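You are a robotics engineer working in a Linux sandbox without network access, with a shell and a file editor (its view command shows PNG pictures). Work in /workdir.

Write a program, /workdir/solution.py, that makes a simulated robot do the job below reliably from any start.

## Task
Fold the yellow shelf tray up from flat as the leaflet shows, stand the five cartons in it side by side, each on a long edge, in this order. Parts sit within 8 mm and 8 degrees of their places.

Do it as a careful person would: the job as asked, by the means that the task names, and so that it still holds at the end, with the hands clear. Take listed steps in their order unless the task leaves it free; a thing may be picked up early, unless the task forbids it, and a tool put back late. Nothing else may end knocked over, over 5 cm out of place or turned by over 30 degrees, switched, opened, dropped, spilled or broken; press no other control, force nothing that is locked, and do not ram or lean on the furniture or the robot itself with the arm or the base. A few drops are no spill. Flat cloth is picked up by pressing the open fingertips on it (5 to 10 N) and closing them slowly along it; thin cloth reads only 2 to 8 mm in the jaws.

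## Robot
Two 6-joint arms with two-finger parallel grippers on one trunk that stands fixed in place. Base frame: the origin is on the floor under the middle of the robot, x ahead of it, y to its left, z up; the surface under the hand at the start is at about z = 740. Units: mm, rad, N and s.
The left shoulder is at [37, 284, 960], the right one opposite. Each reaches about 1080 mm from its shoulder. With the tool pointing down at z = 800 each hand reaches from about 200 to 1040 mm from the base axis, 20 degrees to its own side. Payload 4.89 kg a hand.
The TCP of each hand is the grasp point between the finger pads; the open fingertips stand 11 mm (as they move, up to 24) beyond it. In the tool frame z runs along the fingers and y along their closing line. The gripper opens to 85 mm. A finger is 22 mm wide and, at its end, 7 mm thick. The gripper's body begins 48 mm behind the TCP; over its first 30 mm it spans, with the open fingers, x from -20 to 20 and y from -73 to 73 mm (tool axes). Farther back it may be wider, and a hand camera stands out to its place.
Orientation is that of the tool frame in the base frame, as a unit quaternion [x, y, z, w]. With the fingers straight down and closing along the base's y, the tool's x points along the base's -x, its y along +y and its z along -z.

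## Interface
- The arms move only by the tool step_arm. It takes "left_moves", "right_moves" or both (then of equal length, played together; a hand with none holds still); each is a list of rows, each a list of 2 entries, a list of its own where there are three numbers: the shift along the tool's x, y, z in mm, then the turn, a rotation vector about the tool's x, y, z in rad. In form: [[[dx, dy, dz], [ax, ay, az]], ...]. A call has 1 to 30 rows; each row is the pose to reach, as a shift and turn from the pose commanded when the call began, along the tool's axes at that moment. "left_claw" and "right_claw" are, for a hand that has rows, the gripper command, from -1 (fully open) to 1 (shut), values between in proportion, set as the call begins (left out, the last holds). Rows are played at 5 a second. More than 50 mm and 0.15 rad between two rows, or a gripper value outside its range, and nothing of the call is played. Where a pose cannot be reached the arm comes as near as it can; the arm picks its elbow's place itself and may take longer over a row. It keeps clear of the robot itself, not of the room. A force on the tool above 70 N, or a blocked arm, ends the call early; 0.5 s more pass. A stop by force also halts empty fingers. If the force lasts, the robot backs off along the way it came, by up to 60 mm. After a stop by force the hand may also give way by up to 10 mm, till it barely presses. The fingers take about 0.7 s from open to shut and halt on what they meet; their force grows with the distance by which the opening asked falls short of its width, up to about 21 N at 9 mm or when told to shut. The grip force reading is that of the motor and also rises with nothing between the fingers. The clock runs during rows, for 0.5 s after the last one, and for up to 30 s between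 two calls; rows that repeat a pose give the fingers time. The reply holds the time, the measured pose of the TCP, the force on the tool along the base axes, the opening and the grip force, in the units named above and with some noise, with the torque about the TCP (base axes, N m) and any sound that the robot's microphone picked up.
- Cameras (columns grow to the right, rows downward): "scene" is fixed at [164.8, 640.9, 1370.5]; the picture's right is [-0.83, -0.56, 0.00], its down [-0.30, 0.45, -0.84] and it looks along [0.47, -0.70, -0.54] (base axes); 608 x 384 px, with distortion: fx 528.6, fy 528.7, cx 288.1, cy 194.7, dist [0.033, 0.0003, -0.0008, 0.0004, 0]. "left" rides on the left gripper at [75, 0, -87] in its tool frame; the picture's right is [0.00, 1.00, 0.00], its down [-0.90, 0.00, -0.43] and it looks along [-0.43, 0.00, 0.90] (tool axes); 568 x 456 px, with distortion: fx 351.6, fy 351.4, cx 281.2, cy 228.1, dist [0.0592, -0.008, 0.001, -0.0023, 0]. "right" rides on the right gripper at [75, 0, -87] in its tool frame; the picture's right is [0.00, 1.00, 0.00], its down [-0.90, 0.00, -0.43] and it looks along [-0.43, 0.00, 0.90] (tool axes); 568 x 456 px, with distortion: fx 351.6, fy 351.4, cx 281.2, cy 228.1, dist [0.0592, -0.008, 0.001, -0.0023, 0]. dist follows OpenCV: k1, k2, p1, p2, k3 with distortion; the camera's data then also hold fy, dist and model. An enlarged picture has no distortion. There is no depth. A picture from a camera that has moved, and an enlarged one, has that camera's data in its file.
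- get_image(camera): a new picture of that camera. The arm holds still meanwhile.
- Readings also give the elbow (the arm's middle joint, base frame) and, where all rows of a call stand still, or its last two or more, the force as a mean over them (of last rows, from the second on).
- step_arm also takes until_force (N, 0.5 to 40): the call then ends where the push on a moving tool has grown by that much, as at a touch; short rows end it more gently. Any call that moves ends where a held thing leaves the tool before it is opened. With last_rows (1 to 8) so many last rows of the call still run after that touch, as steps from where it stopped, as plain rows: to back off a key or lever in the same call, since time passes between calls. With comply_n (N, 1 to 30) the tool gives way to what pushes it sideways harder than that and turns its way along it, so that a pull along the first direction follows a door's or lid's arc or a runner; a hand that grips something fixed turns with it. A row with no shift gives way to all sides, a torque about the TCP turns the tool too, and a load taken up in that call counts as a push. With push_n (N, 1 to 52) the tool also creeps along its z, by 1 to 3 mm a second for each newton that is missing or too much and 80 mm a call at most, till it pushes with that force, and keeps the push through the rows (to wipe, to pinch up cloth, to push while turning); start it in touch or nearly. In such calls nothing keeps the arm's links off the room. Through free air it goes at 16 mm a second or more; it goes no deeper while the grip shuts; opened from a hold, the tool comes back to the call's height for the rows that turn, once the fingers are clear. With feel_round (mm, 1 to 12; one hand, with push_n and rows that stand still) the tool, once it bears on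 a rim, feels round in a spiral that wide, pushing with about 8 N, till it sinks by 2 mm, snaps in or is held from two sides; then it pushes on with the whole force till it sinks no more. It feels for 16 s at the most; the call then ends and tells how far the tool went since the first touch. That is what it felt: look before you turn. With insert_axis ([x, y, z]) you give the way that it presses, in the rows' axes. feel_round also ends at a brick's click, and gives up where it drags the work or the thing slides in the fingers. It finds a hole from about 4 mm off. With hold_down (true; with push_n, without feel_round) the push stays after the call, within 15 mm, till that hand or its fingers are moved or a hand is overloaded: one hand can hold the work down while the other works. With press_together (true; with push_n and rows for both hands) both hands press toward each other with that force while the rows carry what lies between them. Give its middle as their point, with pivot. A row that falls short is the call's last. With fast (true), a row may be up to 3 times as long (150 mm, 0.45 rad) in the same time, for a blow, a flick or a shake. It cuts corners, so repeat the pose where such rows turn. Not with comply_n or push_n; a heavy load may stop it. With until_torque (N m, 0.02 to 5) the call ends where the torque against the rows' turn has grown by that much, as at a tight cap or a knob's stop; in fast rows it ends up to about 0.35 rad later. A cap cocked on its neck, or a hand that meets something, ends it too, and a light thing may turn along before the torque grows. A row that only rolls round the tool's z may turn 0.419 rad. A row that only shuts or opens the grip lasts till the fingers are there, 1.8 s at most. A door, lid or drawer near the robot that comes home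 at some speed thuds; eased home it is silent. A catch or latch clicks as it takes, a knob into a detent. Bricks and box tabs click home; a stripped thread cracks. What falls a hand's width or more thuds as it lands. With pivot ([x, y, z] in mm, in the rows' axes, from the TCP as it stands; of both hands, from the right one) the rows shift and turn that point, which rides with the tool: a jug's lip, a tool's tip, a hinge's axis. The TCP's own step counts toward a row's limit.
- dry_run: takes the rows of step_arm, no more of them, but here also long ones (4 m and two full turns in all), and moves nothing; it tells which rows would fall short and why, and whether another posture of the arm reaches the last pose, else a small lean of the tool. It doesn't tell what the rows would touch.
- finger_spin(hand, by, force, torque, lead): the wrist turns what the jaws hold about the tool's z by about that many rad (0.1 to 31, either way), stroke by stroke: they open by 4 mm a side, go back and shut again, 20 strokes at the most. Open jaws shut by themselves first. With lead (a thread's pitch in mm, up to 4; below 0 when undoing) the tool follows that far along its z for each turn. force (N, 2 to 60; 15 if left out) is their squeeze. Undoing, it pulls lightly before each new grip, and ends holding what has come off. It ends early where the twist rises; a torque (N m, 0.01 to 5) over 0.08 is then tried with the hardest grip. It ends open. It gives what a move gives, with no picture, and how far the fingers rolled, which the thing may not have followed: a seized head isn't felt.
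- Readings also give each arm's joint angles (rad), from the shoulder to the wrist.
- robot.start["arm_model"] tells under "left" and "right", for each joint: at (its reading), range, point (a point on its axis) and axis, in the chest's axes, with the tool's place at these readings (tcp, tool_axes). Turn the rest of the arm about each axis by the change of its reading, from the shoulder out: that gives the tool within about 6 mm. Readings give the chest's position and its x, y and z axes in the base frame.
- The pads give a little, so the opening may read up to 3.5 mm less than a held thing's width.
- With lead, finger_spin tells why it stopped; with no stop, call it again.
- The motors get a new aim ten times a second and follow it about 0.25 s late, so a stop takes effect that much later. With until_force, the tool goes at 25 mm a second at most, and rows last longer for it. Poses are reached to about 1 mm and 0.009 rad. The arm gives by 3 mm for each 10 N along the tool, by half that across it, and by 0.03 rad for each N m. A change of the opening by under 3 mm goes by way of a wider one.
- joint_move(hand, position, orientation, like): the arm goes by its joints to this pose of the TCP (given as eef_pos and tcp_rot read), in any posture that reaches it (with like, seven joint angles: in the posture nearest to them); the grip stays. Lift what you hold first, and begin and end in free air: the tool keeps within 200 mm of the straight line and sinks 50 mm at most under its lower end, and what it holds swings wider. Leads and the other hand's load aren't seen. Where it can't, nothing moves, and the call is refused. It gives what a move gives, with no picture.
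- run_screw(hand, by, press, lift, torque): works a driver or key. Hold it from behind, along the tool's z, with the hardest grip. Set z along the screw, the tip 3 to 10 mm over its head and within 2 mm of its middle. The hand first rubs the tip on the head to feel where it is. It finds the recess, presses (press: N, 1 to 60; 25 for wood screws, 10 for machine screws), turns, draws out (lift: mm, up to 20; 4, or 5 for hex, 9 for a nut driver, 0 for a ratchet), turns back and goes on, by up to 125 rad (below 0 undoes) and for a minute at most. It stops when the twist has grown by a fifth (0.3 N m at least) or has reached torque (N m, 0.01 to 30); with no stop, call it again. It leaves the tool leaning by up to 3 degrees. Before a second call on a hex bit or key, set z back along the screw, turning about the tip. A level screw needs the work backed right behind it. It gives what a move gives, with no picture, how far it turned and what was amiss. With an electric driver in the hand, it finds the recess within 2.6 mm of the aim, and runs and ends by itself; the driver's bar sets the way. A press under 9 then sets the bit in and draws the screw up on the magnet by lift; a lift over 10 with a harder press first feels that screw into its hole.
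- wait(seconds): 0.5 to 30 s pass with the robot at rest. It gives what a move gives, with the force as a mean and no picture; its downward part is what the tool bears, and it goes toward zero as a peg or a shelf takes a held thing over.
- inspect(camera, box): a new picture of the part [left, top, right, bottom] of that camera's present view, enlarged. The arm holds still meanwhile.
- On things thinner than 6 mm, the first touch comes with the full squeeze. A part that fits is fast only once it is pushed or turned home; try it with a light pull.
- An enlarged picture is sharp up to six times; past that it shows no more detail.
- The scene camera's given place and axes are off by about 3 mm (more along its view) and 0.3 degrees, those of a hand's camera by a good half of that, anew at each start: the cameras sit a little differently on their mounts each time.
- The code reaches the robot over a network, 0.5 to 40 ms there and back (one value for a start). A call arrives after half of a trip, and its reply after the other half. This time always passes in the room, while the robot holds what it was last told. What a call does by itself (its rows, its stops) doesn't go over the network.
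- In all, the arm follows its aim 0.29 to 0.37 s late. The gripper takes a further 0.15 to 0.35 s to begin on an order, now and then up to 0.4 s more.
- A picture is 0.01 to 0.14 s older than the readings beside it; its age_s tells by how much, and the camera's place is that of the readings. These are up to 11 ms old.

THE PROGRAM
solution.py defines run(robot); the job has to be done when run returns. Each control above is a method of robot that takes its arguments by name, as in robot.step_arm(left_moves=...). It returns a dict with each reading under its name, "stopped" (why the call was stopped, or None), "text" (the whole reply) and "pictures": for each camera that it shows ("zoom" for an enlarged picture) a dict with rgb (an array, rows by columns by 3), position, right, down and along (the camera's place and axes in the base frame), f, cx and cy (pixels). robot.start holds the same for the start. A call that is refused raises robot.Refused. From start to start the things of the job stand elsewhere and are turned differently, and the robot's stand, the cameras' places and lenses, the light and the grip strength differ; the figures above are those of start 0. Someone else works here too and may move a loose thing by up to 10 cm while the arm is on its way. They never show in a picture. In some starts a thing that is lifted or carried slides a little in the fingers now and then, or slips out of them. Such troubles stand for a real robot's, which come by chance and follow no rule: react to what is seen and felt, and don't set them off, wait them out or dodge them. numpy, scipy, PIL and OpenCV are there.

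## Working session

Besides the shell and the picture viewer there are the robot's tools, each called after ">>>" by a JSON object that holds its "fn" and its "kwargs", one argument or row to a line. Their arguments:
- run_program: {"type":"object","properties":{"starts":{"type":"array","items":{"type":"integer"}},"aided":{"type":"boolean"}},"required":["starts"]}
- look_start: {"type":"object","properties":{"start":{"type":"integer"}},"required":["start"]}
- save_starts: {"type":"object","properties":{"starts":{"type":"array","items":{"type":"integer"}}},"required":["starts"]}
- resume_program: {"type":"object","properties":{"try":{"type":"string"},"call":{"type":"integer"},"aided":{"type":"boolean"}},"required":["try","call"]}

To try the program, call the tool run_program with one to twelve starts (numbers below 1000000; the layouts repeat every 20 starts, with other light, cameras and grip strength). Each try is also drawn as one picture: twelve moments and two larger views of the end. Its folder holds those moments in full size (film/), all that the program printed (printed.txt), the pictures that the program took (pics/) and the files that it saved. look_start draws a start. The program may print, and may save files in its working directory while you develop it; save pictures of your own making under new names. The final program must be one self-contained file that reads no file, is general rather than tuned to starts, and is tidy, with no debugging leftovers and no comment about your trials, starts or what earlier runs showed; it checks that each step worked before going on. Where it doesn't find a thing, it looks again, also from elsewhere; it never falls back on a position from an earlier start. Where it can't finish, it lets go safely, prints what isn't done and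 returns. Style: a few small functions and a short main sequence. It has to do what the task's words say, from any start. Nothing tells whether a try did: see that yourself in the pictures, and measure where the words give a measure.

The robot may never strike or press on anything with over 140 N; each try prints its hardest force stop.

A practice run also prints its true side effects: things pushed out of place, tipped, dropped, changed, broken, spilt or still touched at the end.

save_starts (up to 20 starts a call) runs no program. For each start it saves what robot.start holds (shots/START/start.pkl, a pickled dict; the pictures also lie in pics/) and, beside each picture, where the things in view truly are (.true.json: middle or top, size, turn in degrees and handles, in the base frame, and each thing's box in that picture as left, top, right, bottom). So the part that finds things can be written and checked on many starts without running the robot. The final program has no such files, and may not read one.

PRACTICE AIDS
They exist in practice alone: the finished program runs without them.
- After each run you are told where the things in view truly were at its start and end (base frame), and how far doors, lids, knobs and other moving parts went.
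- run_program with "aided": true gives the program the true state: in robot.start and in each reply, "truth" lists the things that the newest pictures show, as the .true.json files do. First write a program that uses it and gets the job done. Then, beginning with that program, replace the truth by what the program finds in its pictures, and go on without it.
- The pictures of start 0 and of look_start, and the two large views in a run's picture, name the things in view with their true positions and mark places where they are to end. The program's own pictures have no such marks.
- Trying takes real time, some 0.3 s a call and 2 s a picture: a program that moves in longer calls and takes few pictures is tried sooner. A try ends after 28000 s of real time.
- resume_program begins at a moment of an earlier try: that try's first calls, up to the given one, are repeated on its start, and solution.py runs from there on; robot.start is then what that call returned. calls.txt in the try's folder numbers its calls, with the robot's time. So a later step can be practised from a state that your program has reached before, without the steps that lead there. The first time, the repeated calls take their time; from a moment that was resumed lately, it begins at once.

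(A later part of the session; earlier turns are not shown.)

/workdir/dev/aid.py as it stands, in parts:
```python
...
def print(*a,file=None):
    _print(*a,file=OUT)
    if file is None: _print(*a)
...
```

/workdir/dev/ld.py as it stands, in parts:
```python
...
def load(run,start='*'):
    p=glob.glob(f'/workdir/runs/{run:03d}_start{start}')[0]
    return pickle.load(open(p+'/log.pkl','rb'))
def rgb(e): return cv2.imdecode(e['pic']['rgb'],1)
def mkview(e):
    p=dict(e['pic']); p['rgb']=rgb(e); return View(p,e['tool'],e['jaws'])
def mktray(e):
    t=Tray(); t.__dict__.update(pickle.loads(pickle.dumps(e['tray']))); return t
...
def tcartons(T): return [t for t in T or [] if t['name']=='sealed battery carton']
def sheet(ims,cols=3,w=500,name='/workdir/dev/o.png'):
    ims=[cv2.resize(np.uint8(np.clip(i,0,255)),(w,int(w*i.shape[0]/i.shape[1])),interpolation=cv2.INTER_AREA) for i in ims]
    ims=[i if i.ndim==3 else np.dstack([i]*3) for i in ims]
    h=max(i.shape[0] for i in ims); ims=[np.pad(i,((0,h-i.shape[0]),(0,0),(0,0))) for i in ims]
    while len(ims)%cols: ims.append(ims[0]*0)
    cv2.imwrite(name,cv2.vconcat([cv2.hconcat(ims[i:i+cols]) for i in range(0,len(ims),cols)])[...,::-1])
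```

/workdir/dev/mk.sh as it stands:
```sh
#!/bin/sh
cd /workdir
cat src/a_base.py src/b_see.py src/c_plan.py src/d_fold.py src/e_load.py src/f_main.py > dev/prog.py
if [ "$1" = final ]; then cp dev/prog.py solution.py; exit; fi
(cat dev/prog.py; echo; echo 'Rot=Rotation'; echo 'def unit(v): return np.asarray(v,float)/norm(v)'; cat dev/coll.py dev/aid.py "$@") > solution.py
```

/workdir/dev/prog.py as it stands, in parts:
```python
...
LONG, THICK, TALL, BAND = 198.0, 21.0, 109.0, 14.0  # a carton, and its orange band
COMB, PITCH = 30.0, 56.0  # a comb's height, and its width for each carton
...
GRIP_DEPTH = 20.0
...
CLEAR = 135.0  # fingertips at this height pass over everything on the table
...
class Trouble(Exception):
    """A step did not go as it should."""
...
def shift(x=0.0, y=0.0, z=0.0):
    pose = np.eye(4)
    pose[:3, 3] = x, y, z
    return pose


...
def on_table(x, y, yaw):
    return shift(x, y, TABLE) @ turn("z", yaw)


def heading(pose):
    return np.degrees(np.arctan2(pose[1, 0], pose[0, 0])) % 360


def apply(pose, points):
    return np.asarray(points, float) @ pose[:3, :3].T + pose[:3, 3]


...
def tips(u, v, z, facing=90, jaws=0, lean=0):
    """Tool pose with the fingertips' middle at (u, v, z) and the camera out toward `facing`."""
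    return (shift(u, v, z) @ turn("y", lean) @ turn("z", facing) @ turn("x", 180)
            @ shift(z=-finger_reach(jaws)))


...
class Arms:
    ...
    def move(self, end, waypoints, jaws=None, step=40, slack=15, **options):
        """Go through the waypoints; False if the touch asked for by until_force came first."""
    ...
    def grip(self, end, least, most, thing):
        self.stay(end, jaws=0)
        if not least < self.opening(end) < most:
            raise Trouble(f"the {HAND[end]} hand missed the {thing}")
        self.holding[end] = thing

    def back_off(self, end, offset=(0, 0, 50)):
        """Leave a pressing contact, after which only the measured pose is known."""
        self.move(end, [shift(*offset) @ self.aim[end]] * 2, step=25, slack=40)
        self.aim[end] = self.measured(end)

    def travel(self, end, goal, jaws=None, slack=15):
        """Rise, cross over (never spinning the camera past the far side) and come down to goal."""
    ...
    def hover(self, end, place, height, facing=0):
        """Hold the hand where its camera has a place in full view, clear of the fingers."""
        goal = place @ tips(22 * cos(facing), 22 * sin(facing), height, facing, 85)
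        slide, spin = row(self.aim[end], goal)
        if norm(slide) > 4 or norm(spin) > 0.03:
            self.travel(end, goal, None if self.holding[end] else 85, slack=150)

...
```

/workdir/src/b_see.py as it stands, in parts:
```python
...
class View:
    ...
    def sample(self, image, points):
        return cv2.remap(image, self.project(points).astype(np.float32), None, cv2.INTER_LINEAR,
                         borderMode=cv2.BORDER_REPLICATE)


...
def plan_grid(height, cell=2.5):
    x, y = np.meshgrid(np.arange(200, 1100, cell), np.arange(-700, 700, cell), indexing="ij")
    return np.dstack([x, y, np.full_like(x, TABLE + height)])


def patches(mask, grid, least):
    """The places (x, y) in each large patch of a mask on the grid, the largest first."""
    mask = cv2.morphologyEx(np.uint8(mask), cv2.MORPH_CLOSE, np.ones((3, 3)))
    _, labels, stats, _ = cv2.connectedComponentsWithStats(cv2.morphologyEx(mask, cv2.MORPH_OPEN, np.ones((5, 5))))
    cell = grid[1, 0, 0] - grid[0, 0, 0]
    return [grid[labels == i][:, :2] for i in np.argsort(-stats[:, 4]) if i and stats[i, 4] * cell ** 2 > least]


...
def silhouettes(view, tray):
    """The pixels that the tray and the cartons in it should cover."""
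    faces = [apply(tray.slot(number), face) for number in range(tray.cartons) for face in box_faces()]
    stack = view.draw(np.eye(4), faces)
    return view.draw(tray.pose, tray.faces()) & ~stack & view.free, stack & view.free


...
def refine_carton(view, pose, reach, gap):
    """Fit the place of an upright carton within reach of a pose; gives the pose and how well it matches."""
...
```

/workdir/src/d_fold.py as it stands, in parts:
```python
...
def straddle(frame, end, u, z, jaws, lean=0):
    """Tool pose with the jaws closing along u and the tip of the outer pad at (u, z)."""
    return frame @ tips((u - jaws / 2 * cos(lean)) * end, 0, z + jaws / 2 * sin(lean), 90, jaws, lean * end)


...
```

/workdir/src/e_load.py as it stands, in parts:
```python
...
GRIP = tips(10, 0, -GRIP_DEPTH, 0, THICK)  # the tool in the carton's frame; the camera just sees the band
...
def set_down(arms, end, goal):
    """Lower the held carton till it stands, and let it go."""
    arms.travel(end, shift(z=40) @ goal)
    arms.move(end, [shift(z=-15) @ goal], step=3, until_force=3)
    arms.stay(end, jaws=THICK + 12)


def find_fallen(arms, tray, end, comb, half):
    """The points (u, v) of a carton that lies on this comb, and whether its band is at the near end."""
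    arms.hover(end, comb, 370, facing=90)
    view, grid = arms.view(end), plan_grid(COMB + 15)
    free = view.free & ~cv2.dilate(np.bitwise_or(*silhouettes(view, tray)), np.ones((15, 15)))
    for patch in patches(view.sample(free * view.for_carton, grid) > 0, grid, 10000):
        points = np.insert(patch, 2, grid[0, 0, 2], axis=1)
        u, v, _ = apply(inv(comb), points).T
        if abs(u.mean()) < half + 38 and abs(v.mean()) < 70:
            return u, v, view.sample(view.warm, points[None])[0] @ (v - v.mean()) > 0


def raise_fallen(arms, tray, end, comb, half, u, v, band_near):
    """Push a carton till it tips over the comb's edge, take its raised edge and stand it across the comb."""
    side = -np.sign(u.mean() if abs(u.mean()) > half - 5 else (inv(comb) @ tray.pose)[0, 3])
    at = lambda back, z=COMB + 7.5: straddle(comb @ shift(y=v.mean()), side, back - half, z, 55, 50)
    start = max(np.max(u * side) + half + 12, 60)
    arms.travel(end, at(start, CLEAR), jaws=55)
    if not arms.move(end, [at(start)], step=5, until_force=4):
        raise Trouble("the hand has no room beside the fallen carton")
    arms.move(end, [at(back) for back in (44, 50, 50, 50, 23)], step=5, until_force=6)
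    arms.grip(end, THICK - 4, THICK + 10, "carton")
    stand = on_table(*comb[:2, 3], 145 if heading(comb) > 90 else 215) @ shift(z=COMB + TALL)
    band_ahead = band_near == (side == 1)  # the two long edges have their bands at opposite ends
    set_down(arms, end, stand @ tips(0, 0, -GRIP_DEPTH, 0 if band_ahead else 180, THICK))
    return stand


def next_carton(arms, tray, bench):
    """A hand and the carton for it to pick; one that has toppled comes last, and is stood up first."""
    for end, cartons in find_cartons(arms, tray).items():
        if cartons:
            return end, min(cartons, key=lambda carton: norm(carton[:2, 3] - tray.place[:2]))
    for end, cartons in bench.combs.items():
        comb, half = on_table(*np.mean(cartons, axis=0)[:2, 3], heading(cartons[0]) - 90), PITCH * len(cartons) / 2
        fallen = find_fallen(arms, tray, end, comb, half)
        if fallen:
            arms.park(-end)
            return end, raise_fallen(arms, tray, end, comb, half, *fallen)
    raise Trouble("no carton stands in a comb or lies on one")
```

```bash
cd /workdir; cat src/c_plan.py dev/x12.py dev/aid.py dev/ld.py
```

```text
# ---------------------------------------------------------------- finding room

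def hand_balls(jaws, *stations):
    """Balls (u, v, z, radius) that cover a hand at each of these poses."""
    finger = [(jaws / 2 + 3, finger_reach(jaws) - 10, 12), (jaws / 2 + 12, -18, 18), (43 + jaws / 7, -62, 20)]
    hand = np.array([(0, s * y, h, r) for s in SIGNS for y, h, r in finger]
                    + [(0, 0, -110, 42), (0, 0, -170, 42), (0, 0, -240, 50), (-40, 0, -101, 19), (80, 0, -99, 20)])
    return np.vstack([np.c_[apply(station, hand[:, :3]), hand[:, 3]] for station in stations])


def floor_hold(end, side=None):
    """Where a hand holds the floor: open, away from the long wall of this side, or else shut, near its end."""
    return tips(56 * end, -28 * side, 0, 90, 85) if side else tips(62 * end, 0, 0, toward(end))


def wall_room(side):
    return np.vstack([hand_balls(0, *[tips(70 * end, 126 * side, 0) for end in SIGNS]),
                      hand_balls(85, *[floor_hold(end, side) for end in SIGNS])])


def ear_room(end):
    return hand_balls(0, floor_hold(-end), *[behind_ear(end, side, a) for side in SIGNS for a in (-70, -5, 45)])


def end_room(end):
    return np.vstack([hand_balls(0, floor_hold(-end), tips(234 * end, 0, 0, toward(-end))),
                      hand_balls(40, tips(135 * end, 0, 47, 90, 40, 35 * end))])


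class Bench:
    """What stands round the tray, and the room that it leaves."""

    def __init__(self):
        self.leaflet, self.combs, self.cartons = None, {}, []
        self.front = None  # the table is known to reach this near

    def look(self, arms, tray):
        self.combs = find_cartons(arms, tray)
        self.cartons = self.combs[1] + self.combs[-1]
        if len(self.cartons) < 5:
            raise Trouble("not all cartons were found")

    def clearance(self, balls, places):
        """For each place (x, y, yaw) of the tray, how far its balls stay from cartons, combs and leaflet."""
        u, v, z, radius = balls.T
        x0, y0, yaw = np.atleast_2d(places).T[:, :, None]
        x, y = x0 + cos(yaw) * u - sin(yaw) * v, y0 + sin(yaw) * u + cos(yaw) * v
        gap = (self.leaflet[0] + self.leaflet[1] * y - x + 0.3 * z) / 1.08
        for carton in self.cartons:
            dx, dy = x - carton[0, 3], y - carton[1, 3]
            along, across = (np.abs(dx * carton[0, i] + dy * carton[1, i]) for i in (0, 1))
            for length, width, top in ((LONG / 2, THICK / 2, COMB_TOP), (75, PITCH / 2, COMB)):
                beyond = [np.maximum(d, 0) ** 2 for d in (along - length, across - width, z - top)]
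                gap = np.minimum(gap, np.sqrt(beyond[0] + beyond[1] + beyond[2]))
        return (gap - radius).min(axis=1)

    def best_place(self, tray, balls):
        """The place to work in: roomy, square to the robot, on the table and with a free way to it."""
        here, outline = tray.place, tray.outline()
        places = np.array([(here[0] + dx, here[1] + dy, 90 + yaw) for dx in range(-120, 121, 10)
                           for dy in range(-160, 161, 10) for yaw in range(-36, 37, 6)])
        u, v, _, margin = np.vstack([outline, balls[balls[:, 2] < 15]]).T  # fingertips need the table too
        front = (places[:, :1] + cos(places[:, 2:]) * u - sin(places[:, 2:]) * v - margin).min(axis=1)
        places = places[(front >= self.front) & (np.abs(skew(places)) < 36)]
        room = np.minimum(self.clearance(balls, places), self.clearance(outline, places) + 10)
        merit = (np.minimum(room, 40) - 0.04 * norm(places[:, :2] - here[:2], axis=1)
                 - 0.2 * np.abs(places[:, 2] - 90) - 0.5 * np.maximum(stretch(places) - 810, 0))
        lifted = outline + [0, 0, LIFT - 12, 0]
        needed = min(8, self.clearance(lifted, here)[0] - 1)
        for place in places[np.argsort(-merit)]:
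            if self.clearance(lifted, np.linspace(here, place, 15)).min() >= needed:
                return place
        raise Trouble("there is no free place for the tray")


def stretch(place):
    """How far a place is from the farther shoulder."""
    return np.hypot(place[..., 0] - 60, np.abs(place[..., 1]) + 420)


def skew(place):
    """How far the tray is turned from square to the line of sight."""
    return place[..., 2] - 90 - np.degrees(np.arctan2(place[..., 1], place[..., 0]))


def carry_tray(arms, tray, place):
    """Move the tray by a long wall that stands."""
    side = 1 if tray.walls[1] > 70 else -1
    end = 1 if tray.place[1] > 0 else -1
    grip = tips(0, 56 * side, 10, toward(end))
    arms.park(-end)
    take_station(arms, tray, end, grip, jaws=40)
    arms.grip(end, 0.5, 6, "tray")
    way = [on_table(*step) @ shift(z=LIFT) @ grip for step in np.linspace(tray.place, place, 5)]
    tray.place = place
    arms.move(end, way, step=20)
    arms.move(end, [tray.pose @ grip], step=4, until_force=4)
    arms.stay(end, jaws=40)


def make_room(arms, tray, bench, balls):
    """Move the tray if the hands would come too near anything at their next work."""
    room = bench.clearance(balls, tray.place)[0]
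    awkward = abs(skew(tray.place)) > 39 or stretch(tray.place) > 850
    if (room < 15 or awkward) and max(tray.walls.values()) > 70:
        place = bench.best_place(tray, balls)
        if bench.clearance(balls, place)[0] > room + 4 or awkward:
            carry_tray(arms, tray, place)
            find_tray(arms, tray)
    if bench.clearance(balls, tray.place)[0] < 3:
        raise Trouble("the hands have no room beside the tray")

def show(tag,arms,end,c):
    v=arms.view(end)
    print(tag,[(apply(inv(c),t['centre']).round()[:2].tolist(),t['centre'][2]-740,t['tilt'],round((t['yaw']-heading(c)+90)%180-90)) for t in tcartons(v.truth) if norm(apply(inv(c),t['centre'])[:2])<170],file=OUT)
def run(robot):
    try:
        arms,tray,bench=Arms(robot),Tray(),Bench()
        bench.leaflet=survey(arms,tray); find_tray(arms,tray); bench.look(arms,tray)
        rng=np.random.default_rng(int(tray.place[0]*100)); k=0
        for end in SIGNS:
            cartons=bench.combs[end]
            comb, half = on_table(*np.mean(cartons, axis=0)[:2, 3], heading(cartons[0]) - 90), PITCH * len(cartons) / 2
            todo=sorted(cartons,key=lambda c:norm(c[:2,3]-tray.place[:2]))
            for c in todo[:-1]:
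                pick_carton(arms,end,c); set_down(arms,end,tray.pose@shift(0,-30+30*k,TALL+1)@inv(arms.carton.pose)); k+=1; arms.back_off(end)
            c=todo[-1]
            for rep in range(4):
                try:
                    pick_carton(arms,end,c)
                    off=rng.choice([-1,1])*rng.uniform(3,8)
                    arms.travel(end,shift(z=rng.uniform(60,130))@todo[-1]@shift(rng.uniform(-5,5),off)@inv(arms.carton.pose))
                    arms.stay(end,6,jaws=THICK+1.5); arms.stay(end,3,jaws=40); arms.park(end)
                    show(f'{end} {rep} half {half} off {off:.0f} dropped',arms,end,comb)
                    seen=[p for p in cartons_in(arms.view(end),comb) if norm(p[:2,3]-tray.place[:2])>100]
                    if seen: c=seen[0]; print('  standing',file=OUT); continue
                    f=find_fallen(arms,tray,end,comb,half)
                    if not f: print('  NOT FOUND',file=OUT); break
                    print('  fallen',round(f[0].mean()),round(f[1].mean()),round(f[0].min()),round(f[0].max()),f[2],file=OUT)
                    c=raise_fallen(arms,tray,end,comb,half,*f); arms.back_off(end); show('  stood',arms,end,c)
                except Trouble as t: print('  TROUBLE',t,file=OUT); withdraw(arms); show('  now',arms,end,comb); break
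            withdraw(arms)
    finally: pickle.dump(LOG,open('log.pkl','wb'))
_grip=Arms.grip
def _g(self,end,*a):
    if sys._getframe(1).f_code.co_name=='raise_fallen':
        aim=self.aim[end]; v=self.view(end); self.aim[end]=aim
        print('  before grip',[((np.round(apply(inv(v.tool),t['centre']))).tolist(),t['tilt']) for t in tcartons(v.truth) if norm(apply(inv(v.tool),t['centre']))<120],self.reply[HAND[end]+'_wrist_force'],file=OUT)
    return _grip(self,end,*a)
Arms.grip=_g


# ================= development wrapper (not part of the final program)
import pickle, sys, copy
np.set_printoptions(suppress=True, precision=1)
LOG=[]; TR={}; STATE={}; OUT=open('dev.txt','w',buffering=1)
_print=print
def print(*a,file=None):
    _print(*a,file=OUT)
    if file is None: _print(*a)
_view=Arms.view
def _v(self,end):
    v=_view(self,end); v.truth=self.reply.get('truth'); p=dict(self.reply['pictures'][HAND[end]]); p['rgb']=cv2.imencode('.png',p['rgb'])[1]
    f=sys._getframe(1); label=f.f_code.co_name; g=f; tray=None
    while g and tray is None: tray=g.f_locals.get('tray'); g=g.f_back
    LOG.append(dict(label=label,up=f.f_back.f_code.co_name,end=end,pic=p,tool=self.measured(end),jaws=self.opening(end),truth=v.truth,tray=copy.deepcopy(tray.__dict__) if tray else None,clock=self.reply['clock']))
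    return v
Arms.view=_v
def tparts(T): return {''.join(w[0] for w in t['name'].replace('yellow shelf tray','').split()) or 'b':t for t in T or [] if 'shelf' in t['name']}
def tplace(T):
    P=tparts(T)
    if 'b' not in P: return None
    b=P['b']; yaw=b['yaw']%180
    if 'low' in P and 'row' in P:
        d=np.subtract(P['low']['centre'],P['row']['centre']); yaw=(yaw+np.clip((np.degrees(np.arctan2(d[1],d[0]))%180)-yaw,-.5,.5))
    return np.array([*b['centre'][:2],yaw])
def tangles(T): return ' '.join(f"{k}={t['now']:.0f}" for k,t in sorted(tparts(T).items()) if abs(t.get('now',0))>3)
def tcartons(T): return [t for t in T or [] if t['name']=='sealed battery carton']
_find_tray=find_tray
def find_tray(arms,tray):
    v=_find_tray(arms,tray); t=tplace(v.truth); STATE['n']=tray.cartons
    print(f"{arms.reply['clock']:.0f} tray",tray.place,'err',tray.place-t if t is not None else '','walls',np.array(list(tray.walls.values())),'ends',np.ravel(list(tray.ends.values())).round(),'ears',[int(x) for x in tray.ears.values()],'clicks',arms.clicks,'|',tangles(v.truth),file=OUT)
    return v
TRACE=open('trace.txt','w',buffering=1)
_move=Arms.move
def _m(self,end,waypoints,jaws=None,step=40,slack=15,**o):
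    global WORST
    P=subdivide(self.aim[end],waypoints,step); M=self.robot.start.get('arm_model',ARM_MODEL); q=self.reply[HAND[end]+'_joint angles']; O=self.measured(-end)
    oh=hand_spheres(O[:3,3],O[:3,:3],self.opening(-end)); oa=arm_spheres(M[HAND[-end]],self.reply[HAND[-end]+'_joint angles']); g=a=999
    for T in P[::-2][::-1]:
        q,_=arm_ik(M[HAND[end]],T[:3,3],T[:3,:3],q); h=hand_spheres(T[:3,3],T[:3,:3],max(self.opening(end),jaws or 0)); m=arm_spheres(M[HAND[end]],q)
        g=min(g,gap(h,oh)); a=min(a,gap(np.vstack([h,m]),oa),gap(m,oh))
    f=sys._getframe(1); names=[]
    while f and len(names)<4: names.append(f.f_code.co_name); f=f.f_back
    if min(g,a)<12: print('CLOSE hand/arm',round(g),round(a),names,file=OUT)
    if g<0: raise RuntimeError('hands would meet')
    try: r=_move(self,end,waypoints,jaws,step,slack,**o)
    except Trouble:
        print('FAILED MOVE',names,self.reply[HAND[end]+'_eef_pos'],self.reply[HAND[end]+'_wrist_force'],self.opening(end),'goal',P[-1][:3,3],[l for l in self.reply['text'].split('\n') if not l.startswith(('left_','right_','chest','clock'))],file=OUT); raise
    TRACE.write(f"{self.reply['clock']:.0f} {HAND[end]} {'/'.join(n for n in names if n not in ('stay','nudge','_m'))} p={np.round(self.measured(end)[:3,3]-[0,0,740],1)} f={self.reply[HAND[end]+'_wrist_force']} w={self.opening(end)} c={self.clicks} g={self.reply[HAND[end]+'_grasp_force']} ow={self.opening(-end)}\n")
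    for l in self.reply['text'].split('\n'):
        if not l.startswith(('left_','right_','chest','clock','left joints','right joints','stopped in','stops so','heard: click')): print('NOTE',l[:200],names[:2])
    if self.reply['stopped'] and 'touch_down' not in names: print('STOP',self.reply['stopped'][:90],names[:2],file=OUT)
    return r
Arms.move=_m
_run=run
def run(robot):
    try: _run(robot)
    finally: pickle.dump(LOG,open('log.pkl','wb'))

_upd=Held.update
def _u(self,view):
    _upd(self,view); d=inv(self.gripped)@self.pose; txt=''; T=view.tool@self.pose
    if view.truth and tcartons(view.truth):
        c=apply(T,[0,0,-TALL/2]); t=min(tcartons(view.truth),key=lambda t:norm(t['centre']-c)); txt=f"true-est {(t['centre']-c)@T[:3,:3]} tilt {t['tilt']} vs {np.degrees(np.arccos(T[2,2])):.1f}"
    print('  held',(GRIP@self.gripped)[:2,3],'slid',d[:3,3],'pitch',round(np.degrees(np.arcsin(d[0,2])),1),round(float(np.sum(self.top_print(view,self.pose,1)*self.prints[1])),2),txt,file=OUT)
Held.update=_u
_sight=sight
def sight(arms,tray,end):
    p=tray.place; h=_sight(arms,tray,end); t=tplace(LOG[-1]['truth'])
    print(f"{arms.reply['clock']:.0f} sight",tray.cartons,'moved',tray.place-p,'err',tray.place-t if t is not None else '',file=OUT)
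    return h
import sys,pickle,numpy as np,cv2,time,glob
sys.path.insert(0,'/workdir/dev')
from prog import *
np.set_printoptions(suppress=True,precision=1,linewidth=160)
def load(run,start='*'):
    p=glob.glob(f'/workdir/runs/{run:03d}_start{start}')[0]
    return pickle.load(open(p+'/log.pkl','rb'))
def rgb(e): return cv2.imdecode(e['pic']['rgb'],1)
def mkview(e):
    p=dict(e['pic']); p['rgb']=rgb(e); return View(p,e['tool'],e['jaws'])
def mktray(e):
    t=Tray(); t.__dict__.update(pickle.loads(pickle.dumps(e['tray']))); return t
def tparts(T): return {''.join(w[0] for w in t['name'].replace('yellow shelf tray','').split()) or 'b':t for t in T or [] if 'shelf' in t['name']}
def tcartons(T): return [t for t in T or [] if t['name']=='sealed battery carton']
def sheet(ims,cols=3,w=500,name='/workdir/dev/o.png'):
    ims=[cv2.resize(np.uint8(np.clip(i,0,255)),(w,int(w*i.shape[0]/i.shape[1])),interpolation=cv2.INTER_AREA) for i in ims]
    ims=[i if i.ndim==3 else np.dstack([i]*3) for i in ims]
    h=max(i.shape[0] for i in ims); ims=[np.pad(i,((0,h-i.shape[0]),(0,0),(0,0))) for i in ims]
    while len(ims)%cols: ims.append(ims[0]*0)
    cv2.imwrite(name,cv2.vconcat([cv2.hconcat(ims[i:i+cols]) for i in range(0,len(ims),cols)])[...,::-1])
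```

```bash
cd /workdir; cat src/d_fold.py; for f in runs/065_*; do echo == $f; grep -v " tray \|held\|NOTE heard\|set_down" $f/dev.txt | cut -c1-200; done
```

```text
# ---------------------------------------------------------------- folding

def take_station(arms, tray, end, station, jaws):
    """Bring a hand down to a pose in the tray's frame, once it sees that the tray is still there."""
    goal = tray.pose @ station
    arms.travel(end, shift(z=70) @ goal, jaws)
    check_tray(arms.view(end), tray)
    arms.move(end, [goal], step=20)


def touch_down(arms, end):
    missed = arms.nudge(end, (0, 0, -14), step=2.5, until_force=2.5)
    if missed or arms.aim[end][2, 3] - finger_reach(arms.opening(end)) > TABLE + 6:
        raise Trouble(f"the {HAND[end]} hand did not feel the table where it should")


def hold_floor(arms, tray, end, side=None):
    """Press the tray's floor to the table, and keep pressing. Half open fingers would buckle."""
    jaws = 85 if side else 0
    take_station(arms, tray, end, shift(z=8) @ floor_hold(end, side), jaws)
    touch_down(arms, end)
    arms.stay(end, 5, push_n=35, hold_down=True)


def lift_edge(arms, end, outward, force, first, last):
    """Press the shut fingers on a panel's edge and follow an arc, slowly at first, so that friction raises it."""
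    push = dict(push_n=force, insert_axis=(-outward @ arms.aim[end][:3, :3]).round(3).tolist())
    arms.stay(end, 6, **push)
    angles = first + (last - first) * np.linspace(0, 1, 18) ** 1.6
    arc = [51.5 * (outward * cos(angle + 3) + (0, 0, sin(angle))) for angle in angles]
    arms.move(end, [shift(*point - arc[0]) @ arms.aim[end] for point in arc[1:]], **push)


def peel(arms, tray, end, edge, outward, facing, first_lift, second_lift):
    """Raise a flat panel till it stays a little open, then take it up again from lower down."""
    edge, outward = np.array([*edge, 0.0]), np.array([*outward, 0.0])
    take_station(arms, tray, end, tips(*(edge + 19 * outward + (0, 0, 8)), facing), jaws=0)
    touch_down(arms, end)
    ground, outward = arms.aim[end], tray.pose[:3, :3] @ outward
    arms.nudge(end, -8 * outward - (0, 0, 0.8), step=3)
    lift_edge(arms, end, outward, *first_lift)
    arms.call("wait", seconds=3)
    arms.back_off(end, 30 * outward - (0, 0, 8))
    arms.move(end, [shift(*(0, 0, 2) + gap * outward) @ ground for gap in (2, 2, 2, -8)], step=15)
    lift_edge(arms, end, outward, *second_lift)


def crease(arms, end, path, way_back):
    """Bend a panel well past square and hold it there, so that it springs back to square."""
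    arms.move(end, path, step=7)
    arms.call("wait", seconds=10)
    arms.move(end, path[::-1][:way_back], step=10)
    arms.nudge(end, (0, 0, 50))


def fold_wall(arms, tray, side, bend):
    end = side if skew(tray.place) <= 0 else -side  # the pairing that keeps the arms apart
    arms.park(end)
    hold_floor(arms, tray, -end, side)
    tray.loose_walls.add(side)
    at = lambda v, z, u=70: tips(u * end, (v + 11) * side, z)
    if tray.walls[side] < 45:
        peel(arms, tray, end, (25 * end, 106.5 * side), (0, side), 90, (13, 0, 36), (9, 12, 48))
        rise = [at(74, 38, 25), at(65, 38, 25), at(65, 38)]
    else:
        take_station(arms, tray, end, at(96, 24), jaws=0)
        rise = [at(87, 33), at(74, 38), at(65, 38)]
    arms.move(end, [tray.pose @ pose for pose in rise], step=7)
    crease(arms, end, [tray.pose @ at(55 + 39 * cos(a), 39 * sin(a)) for a in np.linspace(76, bend, 7)], 7)
    arms.back_off(-end)
    tray.walls[side] = 90
    tray.ears[1, side] = tray.ears[-1, side] = -21


def behind_ear(end, side, angle):
    """Tool pose on an ear's arc. It leans back so that only the fingertips push: higher up the ear jams."""
    radius, lean = np.interp(angle, (45, 90), (41, 35.5)), np.interp(angle, (-45, -5), (0, 15))
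    back = np.degrees(np.arctan2(cos(angle + 20) * side, sin(angle + 20) * end))
    return (shift((105.4 + radius * cos(angle)) * end, (55 - radius * sin(angle)) * side, 9)
            @ turn("z", back) @ turn("y", lean) @ turn("z", -back) @ tips(0, 0, 0))


def square_walls(arms, tray, end):
    for side in SIGNS:
        arms.travel(end, tray.pose @ tips(75 * end, 84 * side, 28), jaws=0)
        arms.move(end, [tray.pose @ tips(75 * end, 64 * side, 28)], step=2, until_force=3)
        arms.move(end, [tray.pose @ tips(75 * end, 76 * side, z) for z in (28, 70)])
        tray.walls[side] = 90


def fold_ears(arms, tray, end, bends):
    arms.park(end)
    hold_floor(arms, tray, -end)
    for side, bend in bends.items():
        start = 10 if tray.ears[end, side] > 60 else -70
        take_station(arms, tray, end, behind_ear(end, side, start), jaws=0)
        crease(arms, end, [tray.pose @ behind_ear(end, side, a) for a in np.linspace(start, bend, 12)], 6)
        tray.ears[end, side] = 90
    square_walls(arms, tray, end)
    arms.back_off(-end)


def behind_end(tray, end, places):
    """Tool poses with the edge of the shut fingertips at each (u, z), outside the end wall."""
    return [tray.pose @ tips((u + 11) * end, 0, max(z, 3), toward(-end)) for u, z in places]


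def raise_end(arms, tray, end):
    """Swing the whole flap up round its first crease, and bend it till it no longer hangs outward.

    The finger has to rise with the flap: friction on a level push holds the outer wall down."""
    outer, inner = tray.ends[end]
    out, up = (52 * part(outer) + 55 * part(outer + inner) for part in (cos, sin))
    if out > 80 and up < 25:
        peel(arms, tray, end, (214.5 * end, 0), (end, 0), toward(-end), (8, 0, 52), (6, 12, 34))
        radius, start = 97, 26
    else:
        arms.travel(end, tray.pose @ tips(232 * end, 0, 4, toward(-end)), jaws=0)
        radius, start = np.hypot(out, up) - 6, np.degrees(np.arctan2(up, out))
    if outer + inner < 90:
        arc = [(107.7 + radius * cos(a), radius * sin(a) - 22) for a in np.linspace(start, 82, 8)]
        arms.move(end, behind_end(tray, end, arc + [(115, 73), (104, 72), (92, 65)]), step=6)
        arms.call("wait", seconds=3)
        arms.move(end, behind_end(tray, end, [(112, 66), (200, 64), (200, 3)]), step=12)


def crease_ridge(arms, tray, end):
    """Stand the outer wall up and wipe over its top, lest the inner crease alone take all the bend."""
    arc = [(107.7 + 52 * cos(a), 52 * sin(a) - 12) for a in np.linspace(12, 82, 11)]
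    arms.move(end, behind_end(tray, end, arc + [(110, 50), (109, 58)]), step=7)
    arms.move(end, behind_end(tray, end, [(102, 58), (97, 49)]), step=3)
    arms.call("wait", seconds=5)
    arms.move(end, behind_end(tray, end, [(112, 62)]) + [tray.pose @ tips(121 * end, 0, 62)], step=6)
    arms.aim[end] = arms.measured(end)


def straddle(frame, end, u, z, jaws, lean=0):
    """Tool pose with the jaws closing along u and the tip of the outer pad at (u, z)."""
    return frame @ tips((u - jaws / 2 * cos(lean)) * end, 0, z + jaws / 2 * sin(lean), 90, jaws, lean * end)


def roll_inner_wall(arms, tray, end):
    """One finger stands the outer wall up while the other turns the inner wall down."""
    swing = [straddle(tray.pose, end, 113 + 46.5 * cos(a), 62 - 46.5 * sin(a), 40, a) for a in range(0, 36, 7)]
    upright = [straddle(tray.pose, end, 110, 37, 40, a) for a in range(35, -1, -7)]
    arms.move(end, swing[:1], jaws=40, step=8)
    arms.move(end, swing[1:] + upright + [straddle(tray.pose, end, 110, 24, 40)], step=7)


def lock_end(arms, tray, end):
    """Pinch the double wall shut, easing its tabs over the floor, then stroke it down till both click home."""
    at = lambda z, jaws=6: straddle(tray.pose, end, 109.2, z, jaws)
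    for jaws, z in ((30, 20), (21, 9), (13, 7)):
        arms.move(end, [at(z, jaws)] * 2, jaws=jaws, step=4)
    arms.move(end, [at(7), at(7), at(7), at(14)], jaws=0, step=2)
    if arms.opening(end) < 4.5:
        raise Trouble("the end wall is not between the fingers")
    for _ in range(4):
        if arms.clicks - tray.tabs[-end] < 2:
            arms.stay(end, 2, jaws=15)
            arms.move(end, [at(28)], step=8)
            arms.stay(end, 2, jaws=3)
            arms.move(end, [at(12)], step=2, until_force=25)
    arms.stay(end, 3, jaws=22)
    arms.back_off(end, (0, 0, 60))


def fold_end(arms, tray, end):
    arms.park(end)
    hold_floor(arms, tray, -end)
    if min(tray.walls.values()) < 84:
        square_walls(arms, tray, end)
    tray.loose_ends.add(end)
    if tray.ends[end][0] < 72:
        raise_end(arms, tray, end)
        crease_ridge(arms, tray, end)
        roll_inner_wall(arms, tray, end)
    else:
        arms.travel(end, straddle(tray.pose, end, 112, 24, 40), jaws=40)
    lock_end(arms, tray, end)
    tray.ends[end] = [90, 180]
    arms.back_off(-end)
== runs/065_start0
1 0 half 84.0 off 5 dropped [([101.0, 2.0], 32.0, 115, -90)]
  fallen 92 12 37 147 True
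  before grip [([-11.0, -4.0, 55.0], 115)] [-0.7, -1.0, 0.2]
  stood [([10.0, 2.0], 85.0, 180, 0)]
1 1 half 84.0 off -7 dropped [([7.0, -2.0], 40.0, 90, -90)]
  fallen 13 5 -49 69 True
  before grip [([-8.0, 4.0, 53.0], 65)] [0.1, 0.6, -0.4]
  stood [([-7.0, 0.0], 85.0, 0, 0)]
1 2 half 84.0 off 8 dropped [([99.0, 3.0], 33.0, 116, -90)]
  fallen 95 11 39 145 True
  before grip [([-9.0, -6.0, 52.0], 116)] [-0.4, 0.0, -0.1]
  stood [([8.0, -1.0], 85.0, 180, 0)]
1 3 half 84.0 off -4 dropped [([57.0, 3.0], 60.0, 180, -90)]
  NOT FOUND
-1 0 half 56.0 off -3 dropped [([-71.0, -5.0], 34.0, 117, -90)]
  fallen -68 -9 -120 -16 False
  before grip [([3.0, 5.0, 54.0], 117)] [0.4, 0.3, 0.2]
  stood [([-1.0, -2.0], 84.0, 180, 0)]
-1 1 half 56.0 off 5 dropped [([22.0, -4.0], 40.0, 90, -90)]
  fallen 23 -19 -41 77 False
  before grip [([17.0, -3.0, 54.0], 65)] [0.4, -0.2, -0.3]
  stood [([18.0, -2.0], 84.0, 0, 0)]
-1 2 half 56.0 off -8 dropped [([-76.0, 13.0], 32.0, 115, -90)]
  fallen -66 4 -125 -16 False
  before grip [([12.0, 3.0, 59.0], 115)] [0.2, -0.2, -0.1]
  stood [([-11.0, -1.0], 84.0, 180, -1)]
-1 3 half 56.0 off 7 dropped [([21.0, -5.0], 40.0, 90, 89)]
  fallen 12 -25 -44 75 False
  before grip [([40.0, 1.0, 65.0], 68)] [-0.1, 0.6, -0.5]
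  stood [([45.0, 46.0], 38.0, 102, 0)]
== runs/065_start2
1 0 half 84.0 off 4 dropped [([103.0, 4.0], 32.0, 115, 90)]
  fallen 89 16 39 146 True
  before grip [([-12.0, -3.0, 56.0], 115)] [-0.2, -0.6, 0.4]
  stood [([11.0, 5.0], 85.0, 180, 0)]
  TROUBLE the carton is not where it was
  now [([6.0, 10.0], 85.0, 180, 32)]
-1 0 half 56.0 off -6 dropped [([-28.0, -13.0], 60.0, 0, -89)]
  standing
-1 1 half 56.0 off -7 dropped [([-75.0, 18.0], 33.0, 116, -89)]
  fallen -70 13 -123 -17 False
  before grip [([6.0, 2.0, 55.0], 116)] [0.8, 0.0, -0.7]
  stood [([-7.0, -4.0], 84.0, 180, 0)]
-1 2 half 56.0 off 6 dropped [([22.0, 1.0], 40.0, 90, -89)]
  fallen 19 -14 -41 77 False
STOP stopped in row 21 (right hand): the force on the tool changed by as much as was asked; the ['raise_fallen', 'run']
  before grip [([26.0, 13.0, 76.0], 70)] [-0.6, 0.4, 0.2]
  TROUBLE the right hand missed the carton
  now [([89.0, 14.0], 29.0, 71, 90)]
== runs/065_start5
1 0 half 84.0 off 6 dropped [([99.0, -0.0], 33.0, 116, -90)]
  fallen 89 8 28 146 True
  before grip [([-8.0, -6.0, 53.0], 116)] [1.4, -0.5, -0.5]
  stood [([9.0, -0.0], 85.0, 180, 0)]
1 1 half 84.0 off 6 dropped [([106.0, -0.0], 31.0, 67, 89)]
  fallen 98 -9 36 154 False
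  before grip [([8.0, -1.0, 62.0], 67)] [0.2, 0.3, -0.9]
  stood [([7.0, -13.0], 85.0, 0, 0)]
  TROUBLE the carton is not where it was
  now [([12.0, -7.0], 85.0, 0, 32)]
-1 0 half 56.0 off -7 dropped [([-75.0, -3.0], 32.0, 115, 90)]
  fallen -71 -8 -123 -17 False
  before grip [([5.0, 4.0, 57.0], 115)] [0.7, 0.0, -0.4]
  stood [([-5.0, -5.0], 84.0, 180, 0)]
-1 1 half 56.0 off 4 dropped [([20.0, 9.0], 40.0, 90, 90)]
  fallen 22 -6 -41 75 False
  before grip [([24.0, -3.0, 57.0], 66)] [0.3, 0.1, 0.3]
  stood [([24.0, -2.0], 84.0, 0, 0)]
-1 2 half 56.0 off -4 dropped [([-27.0, 9.0], 60.0, 0, -89)]
  NOT FOUND
== runs/065_start9
1 0 half 84.0 off 5 dropped [([103.0, 1.0], 33.0, 115, 88)]
  fallen 94 11 39 150 True
  before grip [([-13.0, -4.0, 56.0], 115)] [0.3, 0.2, -1.0]
  stood [([11.0, 0.0], 85.0, 180, 0)]
  TROUBLE the carton is not where it was
  now [([-10.0, 4.0], 85.0, 180, -22)]
-1 0 half 56.0 off 6 dropped [([15.0, -0.0], 40.0, 90, 89)]
  fallen 10 19 -45 73 True
  before grip [([-32.0, -1.0, 59.0], 109)] [-0.1, 0.2, -1.1]
  stood [([31.0, -39.0], 40.0, 90, 3)]
  TROUBLE the carton is not where it was
  now [([47.0, -16.0], 40.0, 90, 36)]
```

```bash
cd /workdir; cat > dev/t1.py <<'E'
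from ld import *
ims=[]
for s in (0,2,5,9):
    L=load(65,s)
    for e in L:
        if e['label']!='find_fallen': continue
        view=mkview(e); tray=mktray(e); grid=plan_grid(COMB+15)
        free = view.free & ~cv2.dilate(np.bitwise_or(*silhouettes(view, tray)), np.ones((15, 15)))
        T=[t for t in tcartons(e['truth']) if 60<t['tilt']<120]
        if not T: continue
        t=min(T,key=lambda t:norm(np.array(t['centre'][:2])-e['tool'][:2,3]))
        for patch in patches(view.sample(free * view.for_carton, grid) > 0, grid, 10000):
            if norm(patch.mean(0)-t['centre'][:2])<60:
                F=on_table(*t['centre'][:2],t['yaw']%180+90)
                u,v,_=apply(inv(F),np.insert(patch,2,0,axis=1)).T
                (x,y),(a,b),ang=cv2.minAreaRect(np.float32(patch))
                print(s,e['end'],t['tilt'],'mean',round(u.mean()),round(v.mean()),'ext',np.round([u.min(),u.max(),v.min(),v.max()]),'mid',round((v.min()+v.max())/2),'rect',apply(inv(F),(x,y,0))[:2],round(a),round(b),round((ang-t['yaw']+45)%90-45,1))
        ims.append(rgb(e))
sheet(ims[:12],4,400)
E
cd dev; python t1.py
```

```text
0 1 115 mean 9 -10 ext [ -46.   65. -101.  102.] mid 1 rect [8.5 0.9] 110 204 -1.3
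0 1 90 mean -7 -7 ext [ -62.   56. -101.   98.] mid -2 rect [-2.9 -1.5] 118 198 0.1
0 1 116 mean 4 -8 ext [ -46.   61. -101.   99.] mid -1 rect [ 7.  -0.7] 106 200 -0.7
0 -1 117 mean -4 5 ext [-56.  48. -99. 105.] mid 3 rect [-3.7  2.6] 104 204 -0.4
0 -1 90 mean -1 15 ext [ -55.   63. -100.  100.] mid 0 rect [4.3 0.3] 118 200 0.1
0 -1 115 mean -10 9 ext [ -60.   49. -101.  102.] mid 1 rect [-5.7  0.6] 108 203 -0.3
0 -1 90 mean 8 20 ext [ -56.   64. -100.   99.] mid -1 rect [ 4.9 -0.6] 119 200 0.6
2 1 115 mean -13 11 ext [ -64.   43. -104.  101.] mid -2 rect [-9.2 -1.7] 207 104 -1.6
2 -1 116 mean -5 6 ext [ -58.   47. -100.  104.] mid 2 rect [-5.8  2.5] 105 204 0.2
2 -1 90 mean 3 15 ext [-54.  64. -99. 101.] mid 1 rect [3.7 1.3] 118 200 -0.8
5 1 116 mean -10 8 ext [ -71.   47. -107.  100.] mid -4 rect [-7.9 -3. ] 213 110 -6.0
5 1 67 mean -9 -9 ext [ -69.   47. -105.   99.] mid -3 rect [-10.7  -3.2] 205 116 -0.6
5 -1 115 mean -4 6 ext [ -59.   48. -100.  106.] mid 3 rect [-5.  3.] 107 206 0.3
5 -1 90 mean -3 15 ext [-56.  60. -99. 101.] mid 1 rect [2.9 0.9] 116 201 0.7
9 1 115 mean 10 -10 ext [ -45.   62. -103.  104.] mid 0 rect [8.9 0.3] 107 207 0.0
9 -1 90 mean -5 19 ext [-58.  56. -97. 103.] mid 3 rect [-0.1  3. ] 201 113 -1.0
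```

View /workdir/dev/o.png

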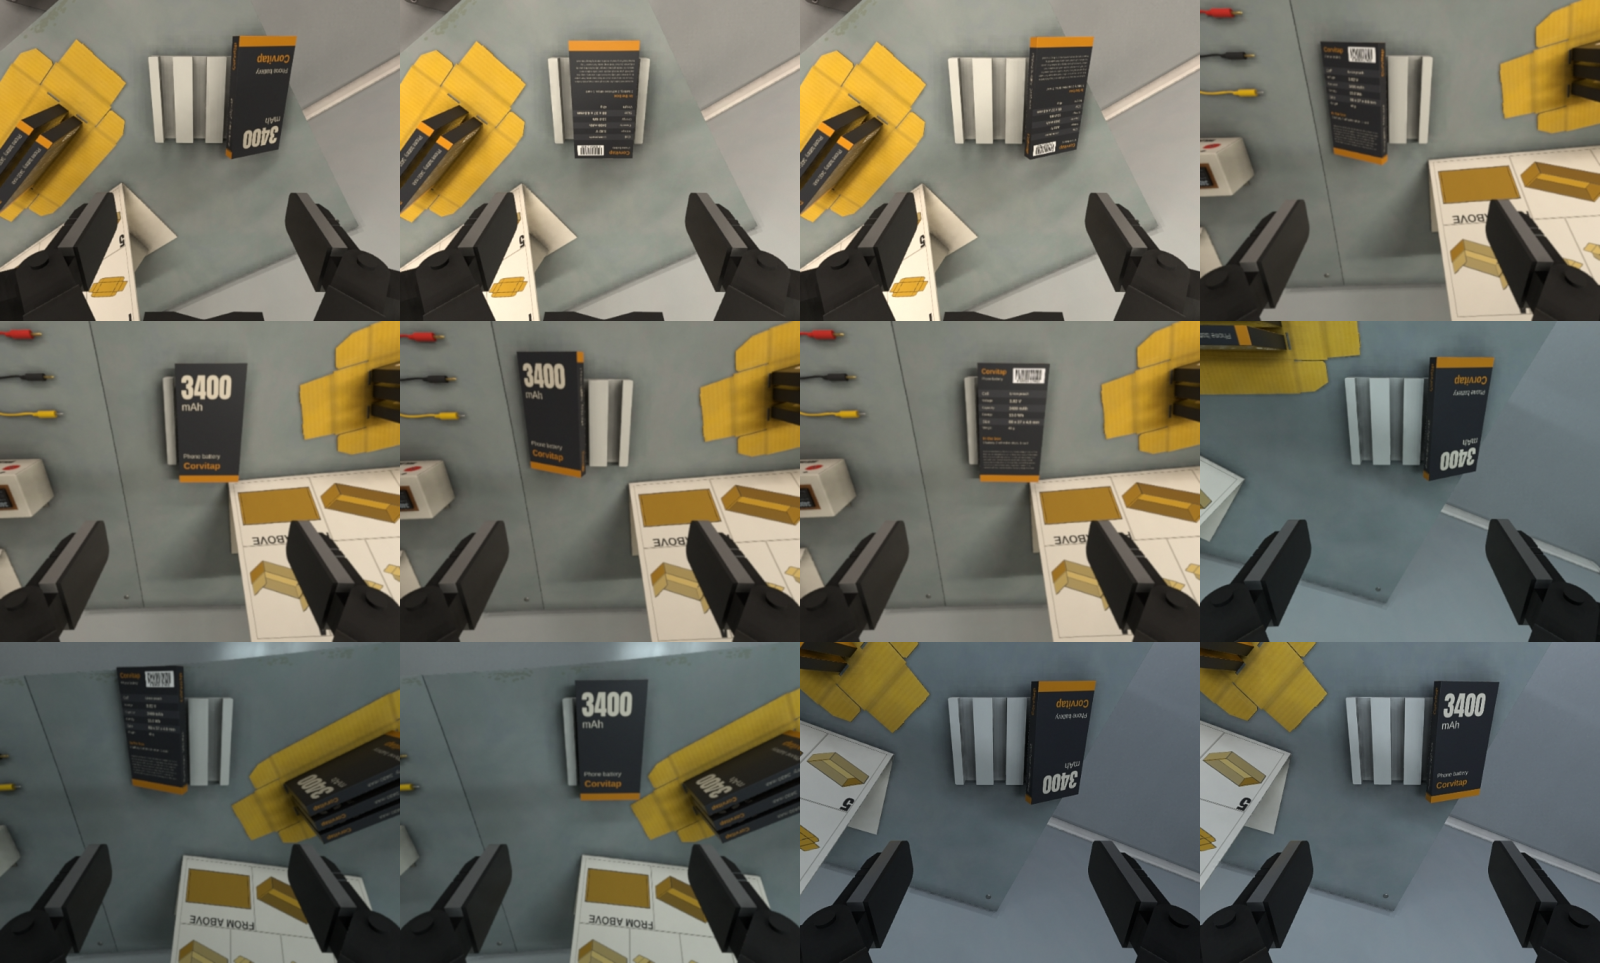

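```bash
cd /workdir; python - <<'E'
p='src/e_load.py'; s=open(p).read()
a=s.index('def find_fallen'); b=s.index('def next_carton')
s=s[:a]+'''def find_fallen(arms, tray, end, comb, half):
    """The middle (u, v) of a carton that lies on this comb, and whether its band is at the near end."""
    arms.hover(end, comb, 370, facing=90)
    view, grid = arms.view(end), plan_grid(COMB + 15)
    free = view.free & ~cv2.dilate(np.bitwise_or(*silhouettes(view, tray)), np.ones((15, 15)))
    for patch in patches(view.sample(free * view.for_carton, grid) > 0, grid, 10000):
        points = np.insert(patch, 2, grid[0, 0, 2], axis=1)
        local = apply(inv(comb), points)
        u, v, _ = (local.min(axis=0) + local.max(axis=0)) / 2
        if abs(u) < half + 38 and abs(v) < 70:
            return u, v, view.sample(view.warm, points[None])[0] @ (local[:, 1] - v) > 0


def raise_fallen(arms, tray, end, comb, half, u, v, band_near):
    """Push a carton till it tips over the comb's edge, take its raised edge and stand it across the comb."""
    side = -np.sign(u if abs(u) > half - 5 else (inv(comb) @ tray.pose)[0, 3])
    at = lambda back, z=COMB + 7.5: straddle(comb @ shift(y=v), side, back - half, z, 55, 50)
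    start = max(u * side + half + TALL / 2 + 16, 60)
    arms.travel(end, at(start, CLEAR), jaws=55)
    if not arms.move(end, [at(start)], step=5, until_force=4):
        raise Trouble("the hand has no room beside the fallen carton")
    arms.move(end, [at(back) for back in (44, 50, 50, 50, 23)], step=5, until_force=6)
    arms.grip(end, THICK - 4, THICK + 10, "carton")
    stand = on_table(*comb[:2, 3], 145 if heading(comb) > 90 else 215) @ shift(z=COMB + TALL)
    band_ahead = band_near == (side == 1)  # the two long edges have their bands at opposite ends
    set_down(arms, end, stand @ tips(0, 0, -GRIP_DEPTH, 0 if band_ahead else 180, THICK))
    arms.travel(end, shift(z=100) @ stand @ GRIP)
    return refine_carton(arms.view(end), stand, 20, 1.5)[0]


'''+s[b:]
open(p,'w').write(s)
p='dev/x12.py'; s=open(p).read()
s=s.replace("round(f[0].mean()),round(f[1].mean()),round(f[0].min()),round(f[0].max()),f[2]","round(f[0]),round(f[1]),f[2]").replace("c=raise_fallen(arms,tray,end,comb,half,*f); arms.back_off(end);","c=raise_fallen(arms,tray,end,comb,half,*f);")
open(p,'w').write(s)
E
dev/mk.sh dev/x12.py
```

```text
(no output)
```

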